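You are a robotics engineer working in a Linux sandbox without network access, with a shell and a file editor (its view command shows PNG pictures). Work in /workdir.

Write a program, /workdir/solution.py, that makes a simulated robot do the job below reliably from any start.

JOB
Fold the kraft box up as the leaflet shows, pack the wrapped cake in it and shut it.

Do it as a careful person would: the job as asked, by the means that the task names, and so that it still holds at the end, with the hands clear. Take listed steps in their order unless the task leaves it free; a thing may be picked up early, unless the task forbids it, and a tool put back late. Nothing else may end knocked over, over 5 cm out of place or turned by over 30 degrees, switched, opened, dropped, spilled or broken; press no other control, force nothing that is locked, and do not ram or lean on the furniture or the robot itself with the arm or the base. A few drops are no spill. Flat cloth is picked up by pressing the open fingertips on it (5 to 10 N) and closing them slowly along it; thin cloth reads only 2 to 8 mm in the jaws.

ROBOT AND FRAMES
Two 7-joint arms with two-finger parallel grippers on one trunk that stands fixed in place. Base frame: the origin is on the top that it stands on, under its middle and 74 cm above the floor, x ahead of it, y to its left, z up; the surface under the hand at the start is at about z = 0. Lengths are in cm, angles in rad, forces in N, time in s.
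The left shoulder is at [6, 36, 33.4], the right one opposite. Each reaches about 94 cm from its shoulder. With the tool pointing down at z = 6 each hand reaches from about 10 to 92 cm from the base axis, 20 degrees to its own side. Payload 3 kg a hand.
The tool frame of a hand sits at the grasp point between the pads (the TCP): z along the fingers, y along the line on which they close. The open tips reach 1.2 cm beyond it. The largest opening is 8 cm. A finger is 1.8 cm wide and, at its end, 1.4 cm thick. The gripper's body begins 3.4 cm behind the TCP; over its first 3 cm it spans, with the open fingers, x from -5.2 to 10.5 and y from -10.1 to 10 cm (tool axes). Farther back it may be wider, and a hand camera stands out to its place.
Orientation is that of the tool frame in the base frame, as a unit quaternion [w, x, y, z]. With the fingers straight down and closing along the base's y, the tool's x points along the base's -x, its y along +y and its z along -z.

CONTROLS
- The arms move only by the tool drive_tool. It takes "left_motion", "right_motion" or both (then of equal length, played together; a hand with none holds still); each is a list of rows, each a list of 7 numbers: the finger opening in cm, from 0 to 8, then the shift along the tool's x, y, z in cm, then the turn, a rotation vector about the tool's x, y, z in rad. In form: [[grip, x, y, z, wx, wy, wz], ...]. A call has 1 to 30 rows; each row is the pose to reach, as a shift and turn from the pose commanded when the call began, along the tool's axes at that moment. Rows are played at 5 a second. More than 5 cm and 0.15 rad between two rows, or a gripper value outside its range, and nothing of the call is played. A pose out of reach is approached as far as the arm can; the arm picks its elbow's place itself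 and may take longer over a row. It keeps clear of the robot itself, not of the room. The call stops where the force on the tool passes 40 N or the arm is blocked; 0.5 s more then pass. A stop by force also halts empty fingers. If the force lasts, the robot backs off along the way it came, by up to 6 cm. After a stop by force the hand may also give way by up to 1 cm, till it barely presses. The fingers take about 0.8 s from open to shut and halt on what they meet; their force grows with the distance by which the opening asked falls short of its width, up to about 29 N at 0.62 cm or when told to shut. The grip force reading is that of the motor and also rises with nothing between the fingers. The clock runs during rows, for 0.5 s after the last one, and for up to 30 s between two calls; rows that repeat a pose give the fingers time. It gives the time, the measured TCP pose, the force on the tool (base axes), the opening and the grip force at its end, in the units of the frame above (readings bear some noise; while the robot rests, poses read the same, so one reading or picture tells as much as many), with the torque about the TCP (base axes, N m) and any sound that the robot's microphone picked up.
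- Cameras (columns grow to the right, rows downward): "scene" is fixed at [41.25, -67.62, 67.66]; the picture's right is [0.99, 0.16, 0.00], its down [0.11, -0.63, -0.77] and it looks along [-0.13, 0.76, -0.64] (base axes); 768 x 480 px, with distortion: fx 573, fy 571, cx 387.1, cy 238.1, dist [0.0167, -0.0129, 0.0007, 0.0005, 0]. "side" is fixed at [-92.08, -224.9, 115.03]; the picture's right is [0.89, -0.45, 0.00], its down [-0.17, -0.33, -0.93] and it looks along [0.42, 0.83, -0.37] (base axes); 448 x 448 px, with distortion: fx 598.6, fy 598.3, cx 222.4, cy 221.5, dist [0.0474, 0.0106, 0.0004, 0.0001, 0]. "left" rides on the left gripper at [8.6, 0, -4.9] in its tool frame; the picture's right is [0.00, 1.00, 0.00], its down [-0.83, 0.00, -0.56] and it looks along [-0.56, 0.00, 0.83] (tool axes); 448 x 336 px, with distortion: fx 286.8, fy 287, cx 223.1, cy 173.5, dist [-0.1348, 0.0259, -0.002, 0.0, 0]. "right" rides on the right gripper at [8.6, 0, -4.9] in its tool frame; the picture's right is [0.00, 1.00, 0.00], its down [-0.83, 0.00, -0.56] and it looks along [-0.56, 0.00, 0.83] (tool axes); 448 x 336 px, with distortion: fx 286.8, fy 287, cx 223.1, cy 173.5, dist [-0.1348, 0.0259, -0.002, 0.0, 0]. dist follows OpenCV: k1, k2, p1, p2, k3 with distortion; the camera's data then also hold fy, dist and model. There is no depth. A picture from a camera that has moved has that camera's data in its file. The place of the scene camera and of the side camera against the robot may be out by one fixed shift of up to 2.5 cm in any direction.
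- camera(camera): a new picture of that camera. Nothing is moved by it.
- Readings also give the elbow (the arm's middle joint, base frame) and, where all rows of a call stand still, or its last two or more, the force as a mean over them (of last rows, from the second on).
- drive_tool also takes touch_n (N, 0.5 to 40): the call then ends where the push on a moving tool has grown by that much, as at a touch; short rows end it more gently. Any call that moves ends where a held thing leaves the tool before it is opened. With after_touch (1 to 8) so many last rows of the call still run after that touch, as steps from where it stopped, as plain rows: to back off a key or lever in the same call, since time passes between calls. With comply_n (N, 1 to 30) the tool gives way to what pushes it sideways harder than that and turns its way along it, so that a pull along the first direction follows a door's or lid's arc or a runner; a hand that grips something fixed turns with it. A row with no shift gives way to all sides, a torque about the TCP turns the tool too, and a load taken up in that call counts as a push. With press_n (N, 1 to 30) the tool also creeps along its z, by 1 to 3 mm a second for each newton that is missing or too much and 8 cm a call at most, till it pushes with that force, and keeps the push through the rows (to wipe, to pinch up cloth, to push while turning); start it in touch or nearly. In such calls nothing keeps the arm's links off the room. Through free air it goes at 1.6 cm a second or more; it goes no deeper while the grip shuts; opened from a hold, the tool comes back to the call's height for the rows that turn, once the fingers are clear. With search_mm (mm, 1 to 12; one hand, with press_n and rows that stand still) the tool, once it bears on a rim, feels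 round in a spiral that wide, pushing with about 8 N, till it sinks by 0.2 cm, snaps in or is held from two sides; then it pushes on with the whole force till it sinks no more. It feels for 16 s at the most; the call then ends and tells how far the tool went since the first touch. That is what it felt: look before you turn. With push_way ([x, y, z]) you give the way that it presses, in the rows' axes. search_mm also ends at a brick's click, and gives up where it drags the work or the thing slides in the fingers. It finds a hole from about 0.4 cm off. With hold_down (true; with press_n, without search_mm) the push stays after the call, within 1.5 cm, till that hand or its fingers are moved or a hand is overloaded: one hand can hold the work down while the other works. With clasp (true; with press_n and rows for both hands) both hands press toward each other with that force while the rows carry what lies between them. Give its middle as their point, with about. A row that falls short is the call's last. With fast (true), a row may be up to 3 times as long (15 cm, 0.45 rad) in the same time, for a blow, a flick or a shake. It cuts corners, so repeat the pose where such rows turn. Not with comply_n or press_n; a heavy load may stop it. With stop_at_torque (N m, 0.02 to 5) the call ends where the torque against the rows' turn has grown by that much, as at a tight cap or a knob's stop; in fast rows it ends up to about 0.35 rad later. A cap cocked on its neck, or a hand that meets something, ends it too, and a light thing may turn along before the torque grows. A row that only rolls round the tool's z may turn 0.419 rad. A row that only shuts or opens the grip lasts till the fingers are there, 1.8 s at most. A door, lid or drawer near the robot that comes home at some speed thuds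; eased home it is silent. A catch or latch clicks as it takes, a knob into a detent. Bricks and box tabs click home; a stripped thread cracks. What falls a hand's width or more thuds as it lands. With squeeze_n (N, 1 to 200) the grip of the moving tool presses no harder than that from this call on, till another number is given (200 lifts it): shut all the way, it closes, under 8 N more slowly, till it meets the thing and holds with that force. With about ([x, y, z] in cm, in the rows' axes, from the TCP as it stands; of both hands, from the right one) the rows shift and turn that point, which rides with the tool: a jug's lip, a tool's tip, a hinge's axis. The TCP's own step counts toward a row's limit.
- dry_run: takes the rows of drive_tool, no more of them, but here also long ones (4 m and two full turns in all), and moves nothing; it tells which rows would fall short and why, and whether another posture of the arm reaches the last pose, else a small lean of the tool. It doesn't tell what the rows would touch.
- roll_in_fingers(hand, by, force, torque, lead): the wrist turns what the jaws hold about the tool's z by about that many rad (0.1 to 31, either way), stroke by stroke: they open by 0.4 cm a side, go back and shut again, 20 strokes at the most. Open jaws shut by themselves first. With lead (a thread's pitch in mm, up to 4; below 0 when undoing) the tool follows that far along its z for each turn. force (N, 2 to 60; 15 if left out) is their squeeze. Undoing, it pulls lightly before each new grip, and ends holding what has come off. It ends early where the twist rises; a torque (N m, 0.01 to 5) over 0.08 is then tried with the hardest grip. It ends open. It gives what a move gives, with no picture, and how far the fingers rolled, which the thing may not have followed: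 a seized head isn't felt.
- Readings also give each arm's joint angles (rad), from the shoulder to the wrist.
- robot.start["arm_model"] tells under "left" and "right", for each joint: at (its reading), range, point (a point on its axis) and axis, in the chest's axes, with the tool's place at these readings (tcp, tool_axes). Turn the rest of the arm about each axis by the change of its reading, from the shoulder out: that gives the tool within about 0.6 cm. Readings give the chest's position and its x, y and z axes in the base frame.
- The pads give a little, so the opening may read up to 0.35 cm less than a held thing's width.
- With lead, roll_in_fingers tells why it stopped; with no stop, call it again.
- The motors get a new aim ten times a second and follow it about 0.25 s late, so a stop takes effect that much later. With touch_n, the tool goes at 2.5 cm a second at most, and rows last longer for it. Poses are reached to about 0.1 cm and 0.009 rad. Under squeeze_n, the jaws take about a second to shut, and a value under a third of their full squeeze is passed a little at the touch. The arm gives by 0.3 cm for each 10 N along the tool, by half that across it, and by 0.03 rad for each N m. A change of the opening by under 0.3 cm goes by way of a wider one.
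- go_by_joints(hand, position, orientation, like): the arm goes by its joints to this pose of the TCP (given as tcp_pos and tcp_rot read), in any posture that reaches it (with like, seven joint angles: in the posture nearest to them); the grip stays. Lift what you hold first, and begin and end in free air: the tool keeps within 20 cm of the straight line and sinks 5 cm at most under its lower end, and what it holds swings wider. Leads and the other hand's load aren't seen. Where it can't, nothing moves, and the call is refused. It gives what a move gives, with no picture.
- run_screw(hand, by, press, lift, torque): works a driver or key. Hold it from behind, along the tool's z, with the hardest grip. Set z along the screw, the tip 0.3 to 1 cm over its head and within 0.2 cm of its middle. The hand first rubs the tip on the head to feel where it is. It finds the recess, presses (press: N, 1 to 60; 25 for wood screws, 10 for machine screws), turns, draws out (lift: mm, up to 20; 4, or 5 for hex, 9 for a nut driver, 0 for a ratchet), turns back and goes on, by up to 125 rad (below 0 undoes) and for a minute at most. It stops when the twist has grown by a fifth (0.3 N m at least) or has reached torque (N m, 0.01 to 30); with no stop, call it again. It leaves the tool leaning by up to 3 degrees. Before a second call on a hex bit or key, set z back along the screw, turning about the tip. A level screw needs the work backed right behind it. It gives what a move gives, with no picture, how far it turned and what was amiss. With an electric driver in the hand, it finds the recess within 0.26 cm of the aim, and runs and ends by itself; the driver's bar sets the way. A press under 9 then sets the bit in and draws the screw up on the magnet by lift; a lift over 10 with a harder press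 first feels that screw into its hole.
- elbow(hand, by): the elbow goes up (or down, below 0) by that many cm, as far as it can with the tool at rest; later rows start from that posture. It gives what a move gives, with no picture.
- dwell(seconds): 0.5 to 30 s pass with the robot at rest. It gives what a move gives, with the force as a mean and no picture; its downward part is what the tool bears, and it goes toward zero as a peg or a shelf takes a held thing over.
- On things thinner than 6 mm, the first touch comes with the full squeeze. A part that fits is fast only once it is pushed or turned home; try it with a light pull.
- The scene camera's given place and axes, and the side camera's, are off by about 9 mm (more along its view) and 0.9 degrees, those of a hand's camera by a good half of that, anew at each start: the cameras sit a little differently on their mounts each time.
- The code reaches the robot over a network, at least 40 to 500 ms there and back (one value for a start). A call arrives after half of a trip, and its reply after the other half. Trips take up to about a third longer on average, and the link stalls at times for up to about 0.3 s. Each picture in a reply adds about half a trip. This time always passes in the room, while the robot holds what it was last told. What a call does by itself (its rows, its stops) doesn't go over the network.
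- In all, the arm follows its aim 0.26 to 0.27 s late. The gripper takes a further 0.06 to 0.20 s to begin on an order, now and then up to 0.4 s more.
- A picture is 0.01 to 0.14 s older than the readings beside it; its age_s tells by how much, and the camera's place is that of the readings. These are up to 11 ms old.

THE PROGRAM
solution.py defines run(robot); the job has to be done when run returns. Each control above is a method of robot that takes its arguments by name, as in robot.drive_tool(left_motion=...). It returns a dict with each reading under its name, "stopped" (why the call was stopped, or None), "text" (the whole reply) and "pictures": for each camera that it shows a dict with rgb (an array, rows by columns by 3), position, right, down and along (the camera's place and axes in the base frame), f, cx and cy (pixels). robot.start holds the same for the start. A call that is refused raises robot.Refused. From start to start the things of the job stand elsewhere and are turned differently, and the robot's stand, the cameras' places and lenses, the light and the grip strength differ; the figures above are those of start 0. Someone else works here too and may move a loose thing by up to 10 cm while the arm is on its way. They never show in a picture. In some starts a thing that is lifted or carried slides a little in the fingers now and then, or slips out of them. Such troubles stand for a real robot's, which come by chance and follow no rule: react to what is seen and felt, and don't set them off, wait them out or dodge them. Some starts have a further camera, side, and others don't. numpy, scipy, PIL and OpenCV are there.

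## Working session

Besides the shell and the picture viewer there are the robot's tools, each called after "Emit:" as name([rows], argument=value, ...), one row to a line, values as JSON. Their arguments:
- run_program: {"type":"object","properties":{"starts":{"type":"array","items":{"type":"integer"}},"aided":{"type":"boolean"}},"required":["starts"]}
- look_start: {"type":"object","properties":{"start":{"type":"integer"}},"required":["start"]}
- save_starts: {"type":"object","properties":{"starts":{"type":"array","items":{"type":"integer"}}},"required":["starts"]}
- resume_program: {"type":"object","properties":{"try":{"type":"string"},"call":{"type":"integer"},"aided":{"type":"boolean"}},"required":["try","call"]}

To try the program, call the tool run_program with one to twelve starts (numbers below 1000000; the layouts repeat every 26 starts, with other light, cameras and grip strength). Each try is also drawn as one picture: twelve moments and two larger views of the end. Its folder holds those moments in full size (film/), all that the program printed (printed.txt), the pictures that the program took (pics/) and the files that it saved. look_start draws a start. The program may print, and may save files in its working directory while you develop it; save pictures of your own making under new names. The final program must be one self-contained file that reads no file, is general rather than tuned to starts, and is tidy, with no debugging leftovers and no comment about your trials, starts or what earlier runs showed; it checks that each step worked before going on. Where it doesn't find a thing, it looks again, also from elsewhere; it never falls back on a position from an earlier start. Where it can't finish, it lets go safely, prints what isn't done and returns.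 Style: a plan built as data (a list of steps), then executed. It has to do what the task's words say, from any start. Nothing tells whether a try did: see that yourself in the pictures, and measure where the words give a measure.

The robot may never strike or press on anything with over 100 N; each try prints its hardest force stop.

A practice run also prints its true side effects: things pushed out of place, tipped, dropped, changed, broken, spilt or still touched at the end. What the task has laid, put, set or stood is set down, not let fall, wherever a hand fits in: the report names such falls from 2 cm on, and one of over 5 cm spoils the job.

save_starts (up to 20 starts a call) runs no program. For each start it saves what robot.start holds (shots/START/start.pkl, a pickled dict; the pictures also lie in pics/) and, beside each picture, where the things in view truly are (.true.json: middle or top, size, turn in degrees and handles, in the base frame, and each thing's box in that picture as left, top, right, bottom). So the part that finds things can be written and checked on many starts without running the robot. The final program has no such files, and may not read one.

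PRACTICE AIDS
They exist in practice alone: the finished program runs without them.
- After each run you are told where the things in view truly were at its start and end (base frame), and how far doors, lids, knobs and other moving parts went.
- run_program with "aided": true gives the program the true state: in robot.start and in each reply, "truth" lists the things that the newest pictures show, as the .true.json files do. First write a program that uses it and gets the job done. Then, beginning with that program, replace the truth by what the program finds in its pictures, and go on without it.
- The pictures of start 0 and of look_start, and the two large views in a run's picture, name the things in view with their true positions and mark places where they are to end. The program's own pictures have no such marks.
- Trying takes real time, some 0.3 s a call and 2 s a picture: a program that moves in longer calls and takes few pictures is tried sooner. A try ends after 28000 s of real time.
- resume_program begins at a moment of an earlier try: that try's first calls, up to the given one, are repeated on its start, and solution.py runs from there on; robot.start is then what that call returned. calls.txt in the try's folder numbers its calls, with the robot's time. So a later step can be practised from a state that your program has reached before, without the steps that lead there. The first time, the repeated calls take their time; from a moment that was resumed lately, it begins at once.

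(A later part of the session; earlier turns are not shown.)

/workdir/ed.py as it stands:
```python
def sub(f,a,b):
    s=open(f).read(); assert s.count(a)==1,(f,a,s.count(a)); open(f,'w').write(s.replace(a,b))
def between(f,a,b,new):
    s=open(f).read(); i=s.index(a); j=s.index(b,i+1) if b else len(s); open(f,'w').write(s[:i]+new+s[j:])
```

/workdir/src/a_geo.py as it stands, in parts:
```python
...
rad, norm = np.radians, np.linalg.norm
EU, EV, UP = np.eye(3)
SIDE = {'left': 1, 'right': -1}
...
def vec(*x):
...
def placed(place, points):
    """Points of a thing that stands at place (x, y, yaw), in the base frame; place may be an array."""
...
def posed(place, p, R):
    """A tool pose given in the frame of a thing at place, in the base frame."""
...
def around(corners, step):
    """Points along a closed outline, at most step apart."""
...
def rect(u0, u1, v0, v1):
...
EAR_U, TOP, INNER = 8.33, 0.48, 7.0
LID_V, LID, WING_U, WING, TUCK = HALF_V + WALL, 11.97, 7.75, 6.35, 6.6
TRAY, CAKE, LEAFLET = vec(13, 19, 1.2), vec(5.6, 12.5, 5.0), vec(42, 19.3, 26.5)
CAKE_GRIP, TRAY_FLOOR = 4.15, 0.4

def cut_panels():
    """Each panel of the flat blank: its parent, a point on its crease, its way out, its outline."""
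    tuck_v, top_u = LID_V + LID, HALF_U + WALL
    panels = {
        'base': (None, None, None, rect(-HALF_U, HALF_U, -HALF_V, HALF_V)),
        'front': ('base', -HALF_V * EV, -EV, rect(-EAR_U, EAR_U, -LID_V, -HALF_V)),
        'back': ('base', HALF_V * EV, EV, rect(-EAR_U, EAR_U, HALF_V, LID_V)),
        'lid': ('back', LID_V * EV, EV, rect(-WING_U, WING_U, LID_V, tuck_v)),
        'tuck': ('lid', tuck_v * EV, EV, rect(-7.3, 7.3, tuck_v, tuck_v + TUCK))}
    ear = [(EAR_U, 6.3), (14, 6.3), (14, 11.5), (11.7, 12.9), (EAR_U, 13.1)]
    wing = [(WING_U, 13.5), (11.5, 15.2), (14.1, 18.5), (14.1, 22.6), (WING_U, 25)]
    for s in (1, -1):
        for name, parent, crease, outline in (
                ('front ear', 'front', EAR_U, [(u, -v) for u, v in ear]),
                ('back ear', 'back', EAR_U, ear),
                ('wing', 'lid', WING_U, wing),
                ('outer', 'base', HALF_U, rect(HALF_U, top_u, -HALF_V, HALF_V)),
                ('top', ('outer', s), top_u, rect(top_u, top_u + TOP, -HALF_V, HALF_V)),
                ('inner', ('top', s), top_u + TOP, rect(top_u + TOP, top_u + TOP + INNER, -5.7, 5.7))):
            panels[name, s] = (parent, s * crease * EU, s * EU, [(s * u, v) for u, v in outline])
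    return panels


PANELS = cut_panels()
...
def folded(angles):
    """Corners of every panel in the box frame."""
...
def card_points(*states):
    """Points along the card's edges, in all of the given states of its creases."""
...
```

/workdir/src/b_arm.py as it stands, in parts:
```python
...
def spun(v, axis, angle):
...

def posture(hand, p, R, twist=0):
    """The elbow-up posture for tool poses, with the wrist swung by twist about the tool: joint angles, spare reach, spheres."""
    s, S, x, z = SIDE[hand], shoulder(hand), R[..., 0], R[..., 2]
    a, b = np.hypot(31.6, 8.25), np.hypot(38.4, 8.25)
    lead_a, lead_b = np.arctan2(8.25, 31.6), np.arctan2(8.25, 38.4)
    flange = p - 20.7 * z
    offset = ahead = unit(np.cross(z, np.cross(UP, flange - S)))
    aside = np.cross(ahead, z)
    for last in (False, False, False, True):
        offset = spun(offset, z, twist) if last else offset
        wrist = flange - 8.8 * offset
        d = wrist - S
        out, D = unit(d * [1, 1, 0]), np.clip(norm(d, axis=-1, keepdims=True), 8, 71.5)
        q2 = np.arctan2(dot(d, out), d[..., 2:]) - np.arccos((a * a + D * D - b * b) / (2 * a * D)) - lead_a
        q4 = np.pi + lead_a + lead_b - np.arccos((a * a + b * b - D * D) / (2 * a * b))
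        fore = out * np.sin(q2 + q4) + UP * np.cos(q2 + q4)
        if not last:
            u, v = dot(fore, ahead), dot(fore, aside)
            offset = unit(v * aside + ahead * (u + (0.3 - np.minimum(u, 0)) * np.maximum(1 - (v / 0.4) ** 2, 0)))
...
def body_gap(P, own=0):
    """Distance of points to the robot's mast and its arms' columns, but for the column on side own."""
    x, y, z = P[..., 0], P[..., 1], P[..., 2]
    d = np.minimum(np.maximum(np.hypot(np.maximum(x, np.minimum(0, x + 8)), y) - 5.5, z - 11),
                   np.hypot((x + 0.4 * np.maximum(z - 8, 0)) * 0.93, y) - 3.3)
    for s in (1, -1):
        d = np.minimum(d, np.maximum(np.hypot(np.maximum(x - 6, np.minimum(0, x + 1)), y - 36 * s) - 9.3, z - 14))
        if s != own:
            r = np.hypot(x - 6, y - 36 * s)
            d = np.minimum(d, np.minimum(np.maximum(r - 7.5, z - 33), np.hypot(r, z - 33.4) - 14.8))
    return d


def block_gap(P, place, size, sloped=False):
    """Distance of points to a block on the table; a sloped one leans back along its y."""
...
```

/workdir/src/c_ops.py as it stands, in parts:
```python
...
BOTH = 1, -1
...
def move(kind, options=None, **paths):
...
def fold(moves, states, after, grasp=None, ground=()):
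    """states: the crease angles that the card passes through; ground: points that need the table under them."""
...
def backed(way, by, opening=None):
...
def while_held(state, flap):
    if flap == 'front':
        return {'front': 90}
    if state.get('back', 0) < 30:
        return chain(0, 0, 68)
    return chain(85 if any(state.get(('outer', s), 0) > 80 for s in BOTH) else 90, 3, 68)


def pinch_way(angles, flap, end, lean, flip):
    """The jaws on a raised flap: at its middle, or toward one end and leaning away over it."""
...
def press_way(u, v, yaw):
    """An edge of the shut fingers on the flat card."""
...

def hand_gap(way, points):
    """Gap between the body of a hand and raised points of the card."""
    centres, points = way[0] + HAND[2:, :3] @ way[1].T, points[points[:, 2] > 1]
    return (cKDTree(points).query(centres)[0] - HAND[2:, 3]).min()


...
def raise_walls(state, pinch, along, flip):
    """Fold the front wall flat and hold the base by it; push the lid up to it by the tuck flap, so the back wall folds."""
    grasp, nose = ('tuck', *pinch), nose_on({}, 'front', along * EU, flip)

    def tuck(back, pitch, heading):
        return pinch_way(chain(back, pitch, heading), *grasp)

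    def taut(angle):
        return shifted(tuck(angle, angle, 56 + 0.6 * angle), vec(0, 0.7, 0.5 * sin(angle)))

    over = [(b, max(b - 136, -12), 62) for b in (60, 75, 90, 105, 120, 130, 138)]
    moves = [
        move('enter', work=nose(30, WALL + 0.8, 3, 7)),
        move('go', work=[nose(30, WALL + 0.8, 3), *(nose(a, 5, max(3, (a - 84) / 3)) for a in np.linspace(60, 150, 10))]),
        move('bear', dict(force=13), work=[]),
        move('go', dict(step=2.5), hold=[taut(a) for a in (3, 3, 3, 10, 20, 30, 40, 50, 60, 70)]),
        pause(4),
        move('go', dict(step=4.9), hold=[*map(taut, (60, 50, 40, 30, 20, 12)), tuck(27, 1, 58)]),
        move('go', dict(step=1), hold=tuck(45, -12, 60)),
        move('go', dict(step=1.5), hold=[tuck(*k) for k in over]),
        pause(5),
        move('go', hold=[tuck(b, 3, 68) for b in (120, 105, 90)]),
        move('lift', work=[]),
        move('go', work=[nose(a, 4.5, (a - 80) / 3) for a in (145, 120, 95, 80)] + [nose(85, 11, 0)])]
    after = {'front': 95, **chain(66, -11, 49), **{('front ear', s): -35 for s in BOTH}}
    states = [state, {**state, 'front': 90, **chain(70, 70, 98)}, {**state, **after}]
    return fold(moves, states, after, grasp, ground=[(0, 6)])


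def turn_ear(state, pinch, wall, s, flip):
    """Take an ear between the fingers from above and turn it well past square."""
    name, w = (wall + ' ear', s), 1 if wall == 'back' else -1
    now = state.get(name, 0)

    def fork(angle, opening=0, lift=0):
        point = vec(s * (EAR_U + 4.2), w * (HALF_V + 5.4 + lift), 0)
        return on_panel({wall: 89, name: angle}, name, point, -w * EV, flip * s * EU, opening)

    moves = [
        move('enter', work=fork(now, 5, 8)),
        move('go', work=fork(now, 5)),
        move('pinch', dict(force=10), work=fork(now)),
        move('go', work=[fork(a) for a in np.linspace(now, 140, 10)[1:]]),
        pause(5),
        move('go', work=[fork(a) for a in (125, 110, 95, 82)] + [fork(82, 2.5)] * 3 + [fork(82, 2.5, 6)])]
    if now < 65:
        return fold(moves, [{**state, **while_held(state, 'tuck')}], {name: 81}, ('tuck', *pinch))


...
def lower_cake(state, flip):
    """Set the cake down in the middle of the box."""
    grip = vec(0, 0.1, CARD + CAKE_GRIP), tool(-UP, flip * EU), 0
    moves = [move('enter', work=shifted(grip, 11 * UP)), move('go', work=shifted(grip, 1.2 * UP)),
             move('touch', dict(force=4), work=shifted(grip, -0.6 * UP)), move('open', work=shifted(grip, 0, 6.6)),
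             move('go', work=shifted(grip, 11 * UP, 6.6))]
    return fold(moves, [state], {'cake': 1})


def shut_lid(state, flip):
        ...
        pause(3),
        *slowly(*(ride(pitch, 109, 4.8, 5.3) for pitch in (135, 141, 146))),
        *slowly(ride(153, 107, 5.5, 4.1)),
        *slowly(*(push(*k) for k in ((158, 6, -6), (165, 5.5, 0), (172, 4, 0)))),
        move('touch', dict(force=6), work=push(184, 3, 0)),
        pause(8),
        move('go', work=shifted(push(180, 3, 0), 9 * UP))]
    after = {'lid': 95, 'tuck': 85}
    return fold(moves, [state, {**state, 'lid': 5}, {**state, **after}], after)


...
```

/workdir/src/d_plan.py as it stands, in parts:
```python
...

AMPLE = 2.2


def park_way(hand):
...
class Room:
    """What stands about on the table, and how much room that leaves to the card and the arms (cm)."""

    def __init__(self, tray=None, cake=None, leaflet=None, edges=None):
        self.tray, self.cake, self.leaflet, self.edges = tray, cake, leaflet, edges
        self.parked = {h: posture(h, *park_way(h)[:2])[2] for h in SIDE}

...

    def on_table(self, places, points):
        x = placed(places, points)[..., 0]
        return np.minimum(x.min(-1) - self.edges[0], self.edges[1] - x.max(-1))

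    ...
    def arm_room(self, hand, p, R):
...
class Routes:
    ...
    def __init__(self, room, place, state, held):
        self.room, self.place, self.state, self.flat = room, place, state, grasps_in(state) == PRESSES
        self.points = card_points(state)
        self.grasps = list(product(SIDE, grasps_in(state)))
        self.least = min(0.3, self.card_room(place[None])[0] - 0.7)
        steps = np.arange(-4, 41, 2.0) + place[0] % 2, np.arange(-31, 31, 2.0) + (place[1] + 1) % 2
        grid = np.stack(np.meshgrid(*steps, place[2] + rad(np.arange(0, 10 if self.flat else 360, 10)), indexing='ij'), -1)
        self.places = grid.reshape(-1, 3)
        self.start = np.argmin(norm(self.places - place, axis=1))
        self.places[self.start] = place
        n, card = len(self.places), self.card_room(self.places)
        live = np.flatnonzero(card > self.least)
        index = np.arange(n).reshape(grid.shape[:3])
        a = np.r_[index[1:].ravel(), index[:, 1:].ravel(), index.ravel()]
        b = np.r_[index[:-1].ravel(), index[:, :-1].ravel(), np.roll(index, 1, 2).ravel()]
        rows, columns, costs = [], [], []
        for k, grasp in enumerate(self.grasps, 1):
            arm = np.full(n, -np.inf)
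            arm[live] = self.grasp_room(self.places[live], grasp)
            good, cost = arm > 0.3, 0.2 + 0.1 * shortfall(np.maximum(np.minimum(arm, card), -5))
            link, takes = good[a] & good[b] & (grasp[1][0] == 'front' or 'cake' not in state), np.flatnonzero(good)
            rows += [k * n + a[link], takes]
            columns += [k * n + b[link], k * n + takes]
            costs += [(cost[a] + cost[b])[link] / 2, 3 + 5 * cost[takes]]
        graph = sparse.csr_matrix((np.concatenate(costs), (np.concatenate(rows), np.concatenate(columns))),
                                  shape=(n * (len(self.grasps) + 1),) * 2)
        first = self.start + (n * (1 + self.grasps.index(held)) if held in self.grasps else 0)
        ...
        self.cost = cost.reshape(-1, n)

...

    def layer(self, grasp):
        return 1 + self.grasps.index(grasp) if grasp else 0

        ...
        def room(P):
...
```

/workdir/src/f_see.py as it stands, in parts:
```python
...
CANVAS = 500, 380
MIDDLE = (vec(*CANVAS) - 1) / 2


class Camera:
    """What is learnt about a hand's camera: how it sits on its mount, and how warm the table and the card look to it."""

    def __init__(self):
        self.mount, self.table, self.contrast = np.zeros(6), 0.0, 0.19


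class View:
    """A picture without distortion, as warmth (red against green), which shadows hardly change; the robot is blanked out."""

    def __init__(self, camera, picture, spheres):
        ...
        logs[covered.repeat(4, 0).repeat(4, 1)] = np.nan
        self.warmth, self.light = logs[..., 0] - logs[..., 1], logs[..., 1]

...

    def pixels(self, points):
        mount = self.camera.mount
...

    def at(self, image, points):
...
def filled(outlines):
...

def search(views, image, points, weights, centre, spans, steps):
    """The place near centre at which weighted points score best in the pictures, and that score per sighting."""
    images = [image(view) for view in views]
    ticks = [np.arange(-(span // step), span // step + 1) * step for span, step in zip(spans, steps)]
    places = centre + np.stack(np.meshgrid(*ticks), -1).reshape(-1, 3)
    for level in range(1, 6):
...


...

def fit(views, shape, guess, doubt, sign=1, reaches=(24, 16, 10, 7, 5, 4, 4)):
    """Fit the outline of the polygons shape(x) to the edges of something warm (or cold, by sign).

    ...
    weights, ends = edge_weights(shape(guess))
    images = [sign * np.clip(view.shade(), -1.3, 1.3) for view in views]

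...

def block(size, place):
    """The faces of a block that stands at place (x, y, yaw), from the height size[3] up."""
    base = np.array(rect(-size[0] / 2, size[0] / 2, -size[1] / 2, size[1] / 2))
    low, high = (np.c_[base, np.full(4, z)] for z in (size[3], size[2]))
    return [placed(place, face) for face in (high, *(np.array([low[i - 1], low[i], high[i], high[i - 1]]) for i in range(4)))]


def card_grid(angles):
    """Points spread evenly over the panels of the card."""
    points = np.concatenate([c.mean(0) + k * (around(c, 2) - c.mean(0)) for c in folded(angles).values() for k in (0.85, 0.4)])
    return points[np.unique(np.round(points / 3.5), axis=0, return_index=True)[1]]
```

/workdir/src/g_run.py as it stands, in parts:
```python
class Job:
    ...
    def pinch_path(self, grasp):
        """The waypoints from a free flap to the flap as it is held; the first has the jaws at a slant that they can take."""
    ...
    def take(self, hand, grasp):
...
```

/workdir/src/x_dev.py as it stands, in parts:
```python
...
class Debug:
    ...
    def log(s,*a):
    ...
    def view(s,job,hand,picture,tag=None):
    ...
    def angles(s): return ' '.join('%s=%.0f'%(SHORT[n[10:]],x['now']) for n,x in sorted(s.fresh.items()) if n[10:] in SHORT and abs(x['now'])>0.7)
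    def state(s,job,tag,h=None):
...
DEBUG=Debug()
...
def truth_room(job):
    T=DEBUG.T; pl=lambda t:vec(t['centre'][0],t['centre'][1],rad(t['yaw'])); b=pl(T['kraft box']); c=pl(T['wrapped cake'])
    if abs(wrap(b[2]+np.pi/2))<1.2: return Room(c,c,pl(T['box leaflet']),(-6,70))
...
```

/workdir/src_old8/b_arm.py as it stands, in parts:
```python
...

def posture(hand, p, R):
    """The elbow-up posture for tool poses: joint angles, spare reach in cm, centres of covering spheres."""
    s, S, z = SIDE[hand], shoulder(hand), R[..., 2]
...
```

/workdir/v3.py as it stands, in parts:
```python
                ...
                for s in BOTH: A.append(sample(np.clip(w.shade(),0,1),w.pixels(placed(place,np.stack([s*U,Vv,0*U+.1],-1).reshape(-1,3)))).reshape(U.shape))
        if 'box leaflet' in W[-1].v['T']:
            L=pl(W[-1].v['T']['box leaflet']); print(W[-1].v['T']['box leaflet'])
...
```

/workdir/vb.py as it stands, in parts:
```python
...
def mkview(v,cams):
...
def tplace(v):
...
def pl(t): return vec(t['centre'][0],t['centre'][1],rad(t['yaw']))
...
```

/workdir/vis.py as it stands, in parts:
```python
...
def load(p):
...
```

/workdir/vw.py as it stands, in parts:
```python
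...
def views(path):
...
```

```bash
cd /workdir && python3 - <<'E'
from ed import *
f='src/a_geo.py'
sub(f,"rect(-7.3, 7.3, tuck_v, tuck_v + TUCK))}","[(s * u, tuck_v + v) for s in (1, -1) for u, v in tuck[::s]])}")
sub(f,"    panels = {\n","    tuck = [(7.35, 0), (7.35, 4.9), (6.8, 6.15), (5.5, TUCK + 0.1)]\n    panels = {\n")
sub(f,"wing = [(WING_U, 13.5), (11.5, 15.2), (14.1, 18.5), (14.1, 22.6), (WING_U, 25)]","wing = [(WING_U, 13.5), (10, 14.1), (12, 15.6), (14.15, 18.4), (14.15, 22.5), (WING_U, 24.9)]")
sub(f,"rect(top_u + TOP, top_u + TOP + INNER, -5.7, 5.7))","inner)")
sub(f,"    for s in (1, -1):\n        for name, parent","    inner = [(top_u + TOP + u, v) for u, v in ((0, -5.9), (INNER, -5.55), (INNER, 5.55), (0, 5.9))]\n    for s in (1, -1):\n        for name, parent")
sub(f,"TRAY, CAKE, LEAFLET = vec(13, 19, 1.2), vec(5.6, 12.5, 5.0), vec(42, 19.3, 26.5)\n","TRAY, CAKE, LEAFLET = vec(13, 19, 1.2), vec(5.6, 12.5, 4.6), vec(42, 19.3, 26.5)\n")
f='src/b_arm.py'
sub(f,"def posture(hand, p, R, twist=0):\n    \"\"\"The elbow-up posture for tool poses, with the wrist swung by twist about the tool: joint","def posture(hand, p, R):\n    \"\"\"The elbow-up posture for tool poses: joint")
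sub(f,"        offset = spun(offset, z, twist) if last else offset\n","")
sub(f,"* 0.93, y) - 3.3)","* 0.93, y) - np.interp(z, [12, 22], [3.3, 6]))")
f='src/c_ops.py'
sub(f,"def hand_gap(","""def pinch_path(state, grasp):
    \"\"\"The waypoints from a free flap to the flap as it is held; the first has the jaws at a slant that they can take.\"\"\"
    flap, held = grasp[0], while_held(state, grasp[0])
    free = {name: state.get(name, 0) for name in held}
    slope = sum(free.values())
    near = {**free, flap: free[flap] + np.clip(slope, 62, 105) - slope}
    path = [pinch_way({n: near[n] + k * (held[n] - near[n]) for n in held}, *grasp) for k in np.linspace(0, 1, 5)]
    return [(pinch_way(free, *grasp)[0], *path[0][1:]), *path]


def hand_gap(""")
sub(f,"    return fold(moves, states, after, grasp, ground=[(0, 6)])","    if state.get('back', 0) < 30:\n        return fold(moves, states, after, grasp, ground=[(0, 6)])")
sub(f,"    if now < 65:\n","    if now < 65 and state.get(('outer', s), 0) < 80:\n")
sub(f,"    return fold(moves, [state], {'cake': 1})","    if 'cake' not in state:\n        return fold(moves, [state], {'cake': 1})")
sub(f,"    return fold(moves, [state, {**state, 'lid': 5}","    if state['lid'] < 85:\n        return fold(moves, [state, {**state, 'lid': 5}")
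sub(f,"        move('go', work=[fork(a) for a in np.linspace(now, 140, 10)[1:]]),\n","        move('carry', work=[fork(a) for a in np.linspace(now, 140, 10)[1:]]),\n")
f='src/d_plan.py'
between(f,"    def __init__(self, tray=None","    def on_table",'''    def __init__(self, low=(-44, -66), high=(58, 66), edges=None, things=()):
        """low, high: the walls; edges: the table's along x, once it has been seen; things: name -> (place, size)."""
        self.low, self.high, self.edges, self.things = vec(*low), vec(*high), edges, dict(things)
        self.parked = {h: posture(h, *park_way(h)[:2])[2] for h in SIDE}

    def without_cake(self):
        return Room(self.low, self.high, self.edges, {k: v for k, v in self.things.items() if k != 'cake'})

    def things_gap(self, P):
        """Distance of points to the walls, a shelf along them and the things; an unseen table may bear tall things anywhere."""
        x, y = (np.minimum(P[..., i] - self.low[i], self.high[i] - P[..., i]) for i in (0, 1))
        d = np.minimum(np.minimum(x, y), np.maximum(x - SHELF_DEPTH, SHELF_HEIGHT - P[..., 2]))
        for name, (place, size) in self.things.items():
            d = np.minimum(d, block_gap(P, place, size, sloped=name == 'leaflet'))
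        return d if self.edges else np.minimum(d, P[..., 2] - LEAFLET[2])

''')
sub(f,"AMPLE = 2.2\n","AMPLE = 2.2\nSHELF_DEPTH, SHELF_HEIGHT = 24, 74\n")
sub(f,"            link, takes = good[a] & good[b] & (grasp[1][0] == 'front' or 'cake' not in state), np.flatnonzero(good)\n",
"            link, takes = good[a] & good[b] & (grasp[1][0] == 'front' or 'cake' not in state), np.flatnonzero(good)\n            takes = takes[self.entry_room(self.places[takes], grasp) > 0]\n")
sub(f,"    def layer(self, grasp):",'''    def entry_room(self, places, grasp):
        first = press_way(*grasp[1]) if self.flat else pinch_path(self.state, grasp[1])[0]
        return np.minimum(*(self.room.arm_room(grasp[0], *posed(places, *way[:2]))[0] for way in (first, backed(first, 7))))

    def layer(self, grasp):''')
f='src/f_see.py'
between(f,"class Camera:","class View",'''class Camera:
    """What is learnt about a hand's camera: how it sits on its mount, and how warm the table looks to it."""

    def __init__(self):
        self.mount, self.table = np.zeros(6), 0.0


''')
sub(f,"MIDDLE = (vec(*CANVAS) - 1) / 2\n","MIDDLE = (vec(*CANVAS) - 1) / 2\nCARD_WARMTH = 0.19\n")
between(f,"        self.warmth, self.light","    def pixels",'''        self.warmth = logs[..., 0] - logs[..., 1]

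    def shade(self, level=0.0, gain=1.0, limit=np.inf):
        """Warmth above a level, on a scale with the table at 0, card at 1, the cake near 3 and the tray near -4."""
        return np.clip(gain * ((self.warmth - self.camera.table) / CARD_WARMTH - level), -limit, limit)

''')
sub(f,'''def search(views, image, points, weights, centre, spans, steps):
    """The place near centre at which weighted points score best in the pictures, and that score per sighting."""
    images = [image(view) for view in views]
''','''def search(views, pattern, centre, spans, steps):
    """The place near centre at which a pattern (points, weights, level, gain) scores best, and that score per sighting."""
    points, weights, level, gain = pattern
    images, steps = [view.shade(level, gain, 1) for view in views], vec(*steps)
''')
sub(f,"doubt, sign=1, reaches","doubt, level=0, sign=1, reaches")
sub(f,"images = [sign * np.clip(view.shade(), -1.3, 1.3) for view in views]","images = [view.shade(level, sign, 1.3) for view in views]")
between(f,"def block(size",None,'''def block(size, place):
    """The faces of a block at place (x, y, yaw, height of its underside)."""
    low, high = (np.c_[rect(-size[0] / 2, size[0] / 2, -size[1] / 2, size[1] / 2), np.full(4, place[3] + z)] for z in (0, size[2]))
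    return [placed(place[:3], face) for face in (high, *(np.array([low[i - 1], low[i], high[i], high[i - 1]]) for i in range(4)))]


def pattern(inside, outside, level, gain):
    """Points that should lie above a level of warmth, and points that should not."""
    return np.array([*inside, *outside]), np.r_[np.ones(len(inside)), np.full(len(outside), -len(inside) / max(len(outside), 1))], level, gain


def ring(u, v, z):
    return np.pad(around(rect(-u, u, -v, v), 3), ((0, 0), (0, 1)), constant_values=z)


def on_leaflet(us, heights):
    return [(u, 13.9 * h - LEAFLET[1] / 2, h * LEAFLET[2]) for u in us for h in heights]


def card_pattern(angles):
    points = np.concatenate([c.mean(0) + k * (around(c, 2) - c.mean(0)) for c in folded(angles).values() for k in (0.85, 0.4)])
    return pattern(points[np.unique(np.round(points / 3.5), axis=0, return_index=True)[1]], [], 0.62, 5)


TRAY_PATTERN = pattern(ring(5.6, 8.6, 0.9), ring(8, 11, 0), -1.5, -1)
CAKE_PATTERN = pattern([(u, v, 4.8) for u in (-1.8, 0, 1.8) for v in (-5.3, -3.3, 3.3, 5.3)],
                       [*ring(4.5, 8, 4), *((u, v, 4.8) for u in (-1.8, 0, 1.8) for v in (-1, 1))], 1.5, 1)
LEAFLET_PATTERN = pattern(
    on_leaflet((-15, -12, -1.5, 1.5, 12, 15), (0.13, 0.23, 0.42, 0.5, 0.73, 0.77)),
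    on_leaflet((-20, -6.8, 6.8, 20), (0.18, 0.46, 0.8)) + on_leaflet((-13.5, 0, 13.5), (0.02, 0.32, 0.62, 0.94)), 0.45, 2)


def fit_box(views, place, angles, doubt=(1.5, 1.5, 0.07)):
    """Fit the box's place and creases; gives how much card the outline covers, how well its edges agree, and the fit."""
    names = list(PANELS)[1:]
    loose = [10 if name in angles and name[0] not in ('outer', 'top', 'inner') else 2 for name in names]

    def shape(x):
        return [placed(x[:3], corners) for corners in folded(dict(zip(names, x[3:]))).values()]

    x, spread, agreement = fit(views, shape, np.r_[place, [angles.get(name, 0) for name in names]], np.r_[doubt, loose])
    covered = sum(np.nansum(view.shade(0.62, 5, 1) * filled([view.pixels(around(c, 1)) for c in shape(x)])) for view in views)
    return dict(covered=covered, agreement=agreement, place=x[:3], spread=spread[:3], angles=dict(zip(names, x[3:])))


def calibrate(views, cameras, place):
    """Fit the flat blank's place together with the cameras' seats on their mounts."""
    def shape(x):
        for camera, mount in zip(cameras, x[3:].reshape(-1, 6)):
            camera.mount = mount
        return [placed(x[:3], corners) for corners in folded({}).values()]

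    seats = np.tile(np.repeat([0.4, 0.007], 3), len(cameras))
    x, _, agreement = fit(views, shape, np.r_[place, 0 * seats], np.r_[2, 2, 0.1, seats])
    return x[:3], agreement


def fit_block(views, size, guesses, level, sign):
    """The best fit of a block from several guesses at its place, and how well its edges agree."""
    fits = [fit(views, partial(block, size), guess, vec(1.5, 1.5, 0.15, 0.1), level, sign) for guess in guesses]
    x, _, agreement = max(fits, key=lambda found: found[2])
    return x[:3], agreement


def map_room(views, card):
    """The room as the pictures show it, or None where a thing is missing; card: points of the blank."""
    leaflet, sure = search(views, LEAFLET_PATTERN, vec(10, 0, 0), (60, 48, np.pi), (3, 3, rad(10)))
    tray, found = search(views, TRAY_PATTERN, vec(15, 0, 0), (33, 84, np.pi / 2), (2.5, 2.5, rad(18)))
    DEBUG.log('   map_room leaflet %.2f tray %.2f' % (sure, found))
    if sure < 0.25 or found < 0.4:
        return None
    tray = fit_block(views, TRAY, [np.r_[tray, 0]], 0, -1)[0]
    xs, ys, behind = np.arange(-60, 81.0), np.arange(-110, 111.0), np.sign(leaflet[0])
    ground = np.dstack([*np.meshgrid(xs, ys, indexing='ij'), np.zeros((len(xs), len(ys)))])
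    shades = np.array([view.at(view.shade(), ground) for view in views])
    rise = np.convolve(median(shades[:, :, 45:-45].swapaxes(0, 1)), behind * vec(-1, -1, -1, 0, 1, 1, 1), 'same')
    front = xs[np.argmax(np.where((behind * xs < -2) & (behind * xs > -45), rise, -9))]
    back = behind * (behind * placed(leaflet, ring(*LEAFLET[:2] / 2, 0))[:, 0]).max()
    strip = (xs > min(front, back) + 2) & (xs < max(front, back))
    wall = median(shades[:, strip].transpose(2, 0, 1)) < -0.25
    left, right = (min(abs(ys[wall & (s * ys > 60)]), default=110) - 2 for s in BOTH)
    things = {'leaflet': (leaflet, LEAFLET), 'tray': (tray, TRAY), 'cake': (tray, CAKE + TRAY_FLOOR * UP)}
    odd = strip[:, None] & (abs(ys) < np.where(ys > 0, left, right)) & (np.fmin.reduce(shades) > 0.6) & (cKDTree(card).query(ground)[0] > 5)
    odd &= (block_gap(ground, tray, TRAY) > 2) & (block_gap(ground, leaflet, LEAFLET) > 4)
    for k, (rows, columns) in enumerate(ndimage.find_objects(ndimage.label(ndimage.binary_opening(odd, iterations=2))[0])):
        x, y = xs[rows], ys[columns]
        things[k] = vec(x.mean(), y.mean(), 0), vec(len(x) + 2, len(y) + 2, 2.5)
    low, high = sorted([back, -85 * behind])
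    return Room((low, -right), (high, left), sorted([front, back]), things)


def median(rows):
    """The median of what is known in each row; 0 where nothing is."""
    return np.array([np.median(known) if len(known := row[np.isfinite(row)]) else 0 for row in rows])
''')
E
cat > v4.py <<'E'
from vb import *
import pickle
L=pickle.load(open('lay.pkl','rb'))
DEBUG.log=lambda *a:print(*a,end='')
for d in sorted(glob.glob('runs/%s*/views.pkl'%sys.argv[1])):
    cams={h:Camera() for h in SIDE}; W=[mkview(v,cams) for v in views(d)]; S=[w for w in W if w.v['tag']=='survey']; C=[w for w in W if w.v['tag']=='calib']; K=[w for w in W if w.v['tag']=='cake']
    strip=np.array([(x,y,0) for x in range(0,25,2) for y in range(-64,65,2)])
    for h in SIDE: cams[h].table=np.nanpercentile([w.at(w.warmth,strip) for w in S if w.camera is cams[h]],35)
    t=time.time(); place,sc=search(S,card_pattern({}),vec(12,0,0),(24,36,np.pi),(3,3,rad(12)))
    place,q=calibrate(C,list(cams.values()),place); T=W[-1].v['T']
    e=lambda p,T,m=360:np.r_[(p-T)[:2],(np.degrees(p[2]-T[2])+m/2)%m-m/2]
    print(d.split('/')[1],'blank',e(place,tplace(W[-1].v)),'%.2f'%q,end=''); r=map_room(S,placed(place,card_points({}))); print(' t=%.1f'%(time.time()-t))
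    if r is None: continue
    print('    ',r.low,r.high,vec(*r.edges),'leaflet',r.things['leaflet'][0]*D,e(r.things['leaflet'][0],pl(T['box leaflet'])) if 'box leaflet' in T else '','tray',e(r.things['tray'][0],pl(T['wrapped cake']),180),[(p[:2],s[:2]) for k,(p,s) in r.things.items() if isinstance(k,int)].__repr__().replace('array',''))
    if K:
        g,s=search(K,CAKE_PATTERN,r.things['tray'][0],(12,12,np.pi/2),(1.5,1.5,rad(15))); c,q=fit_block(K,CAKE,[np.r_[g,.4]],0,1)
        print('     cake',e(g,pl(T['wrapped cake']),180),'%.2f'%s,e(c,pl(T['wrapped cake']),180),'%.2f'%q)
E
OMP_NUM_THREADS=1 python3 v4.py 061
```

```text
061_start26 blank [-0.04 -0.11  0.31] 0.96   map_room leaflet 0.61 tray 0.71 t=4.1
     [ -85. -108.] [ 70.99 101.  ] [-5.   70.99] leaflet [ 60.44  10.5  -87.5 ] [ 0.04 -0.3   0.5 ] tray [ 0.18 -0.04 -0.06] [(([  8.5, -61. ]), ([22., 25.])), (([  3., -52.]), ([9., 9.])), (([ 30., -60.]), ([23., 25.]))]
     cake [ -3.85  -5.19 -88.18] 0.64 [ -2.31  -5.33 -90.  ] 0.43
061_start27 blank [-0.07 -0.   -0.23] 0.97   map_room leaflet 0.59 tray 0.56 t=4.1
     [ -85. -108.] [71.78 71.  ] [-5.   71.78] leaflet [ 57.81  -8.81 -77.5 ] [ 0.01  0.09 -0.5 ] tray [ 0.02 -0.09 -0.29] [(([ 19.5, -90.5]), ([44., 26.]))]
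     cake [ 0.21 -0.65  1.58] 0.70 [ 0.01 -0.05  0.07] 0.89
061_start28 blank [-0.04 -0.03 -0.11] 0.94   map_room leaflet 0.58 tray 0.78 t=4.1
     [ -44.32 -106.  ] [ 85. 108.] [-44.32   3.  ] leaflet [-34.44 -16.88  89.38]  tray [-0.05 -0.09  0.65] [(([-6.5, 55. ]), ([20., 25.])), (([ 0., 64.]), ([7., 7.]))]
     cake [-0.05  0.47  1.59] 0.70 [ 0.07 -0.07  0.86] 0.91
061_start30 blank [0.02 0.08 0.04] 0.94   map_room leaflet 0.57 tray 0.80 t=4.1
     [ -44.6 -106. ] [ 85. 108.] [-44.6   7. ] leaflet [-32.94 -23.06  95.62]  tray [0.08 0.19 0.07] [(([-5., 55.]), ([25., 25.]))]
     cake [-0.11  0.38 -2.74] 0.83 [ 0.08 -0.02  0.05] 0.90
061_start31 blank [-0.07  0.08 -0.17] 0.92   map_room leaflet 0.54 tray 0.67 t=4.1
     [-43.53 -76.  ] [ 85. 108.] [-43.53  30.  ] leaflet [-32.75  19.31  86.88]  tray [-0.24 -0.01 -0.05] [(([ 7. , 85.5]), ([41., 26.]))]
     cake [0.04 0.36 3.7 ] 0.71 [-0.06  0.12  0.25] 0.92
061_start32 blank [ 0.03  0.01 -0.06] 0.93   map_room leaflet 0.53 tray 0.70 t=4.0
     [-41.79 -66.  ] [ 85. 108.] [-41.79  30.  ] leaflet [-30.12  33.19  84.38]  tray [-0.11 -0.04  0.23] [(([-3.5, 96. ]), ([16., 25.])), (([15. , 95.5]), ([25., 26.]))]
     cake [-0.68  0.24 -1.64] 0.65 [-0.02 -0.02  0.04] 0.90
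061_start36 blank [-0.05  0.   -0.04] 0.93   map_room leaflet 0.63 tray 0.83 t=4.2
     [ -53.54 -106.  ] [ 85. 108.] [-53.54  25.  ] leaflet [-42.31  -7.31  85.62]  tray [-0.03 -0.07  0.07] [(([ 0. , 55.5]), ([45., 26.]))]
     cake [-0.31  0.22  1.  ] 0.82 [-0.08  0.04  0.17] 0.85
061_start42 blank [ 0.05 -0.11  0.34] 0.97   map_room leaflet 0.69 tray 0.70 t=4.1
     [ -85. -108.] [ 70.23 101.  ] [-5.   70.23] leaflet [ 56.88  21.   -79.38] [-0.02 -0.3   0.62] tray [ 0.2  -0.07 -0.37] [(([ 19.5, -61. ]), ([44., 25.])), (([  2., -51.]), ([7., 7.]))]
     cake [ 0.57  0.68 -2.24] 0.52 [ 0.1  -0.07 -0.33] 0.91
061_start45 blank [-0.42 -0.31 -0.72] 0.90   map_room leaflet 0.58 tray 0.74 t=4.1
     [ -39.81 -102.  ] [ 85. 108.] [-39.81  18.  ] leaflet [-27.5  -13.69  97.5 ]  tray [-0.41 -0.06 -0.82] [(([ 3.5, 60. ]), ([30., 25.]))]
061_start47 blank [0.08 0.13 0.27] 0.97   map_room leaflet 0.68 tray 0.64 t=4.2
     [ -85. -108.] [ 68.78 101.  ] [-5.   68.78] leaflet [ 59.12   9.   -90.  ] [ 0.33 -0.3   0.  ] tray [ 0.25  0.22 -0.35] [(([ 19.5, -60.5]), ([44., 26.])), (([  2.5, -52. ]), ([8., 9.]))]
     cake [-0.03 -0.25 -2.22] 0.53 [ 0.08  0.15 -0.41] 0.92
```

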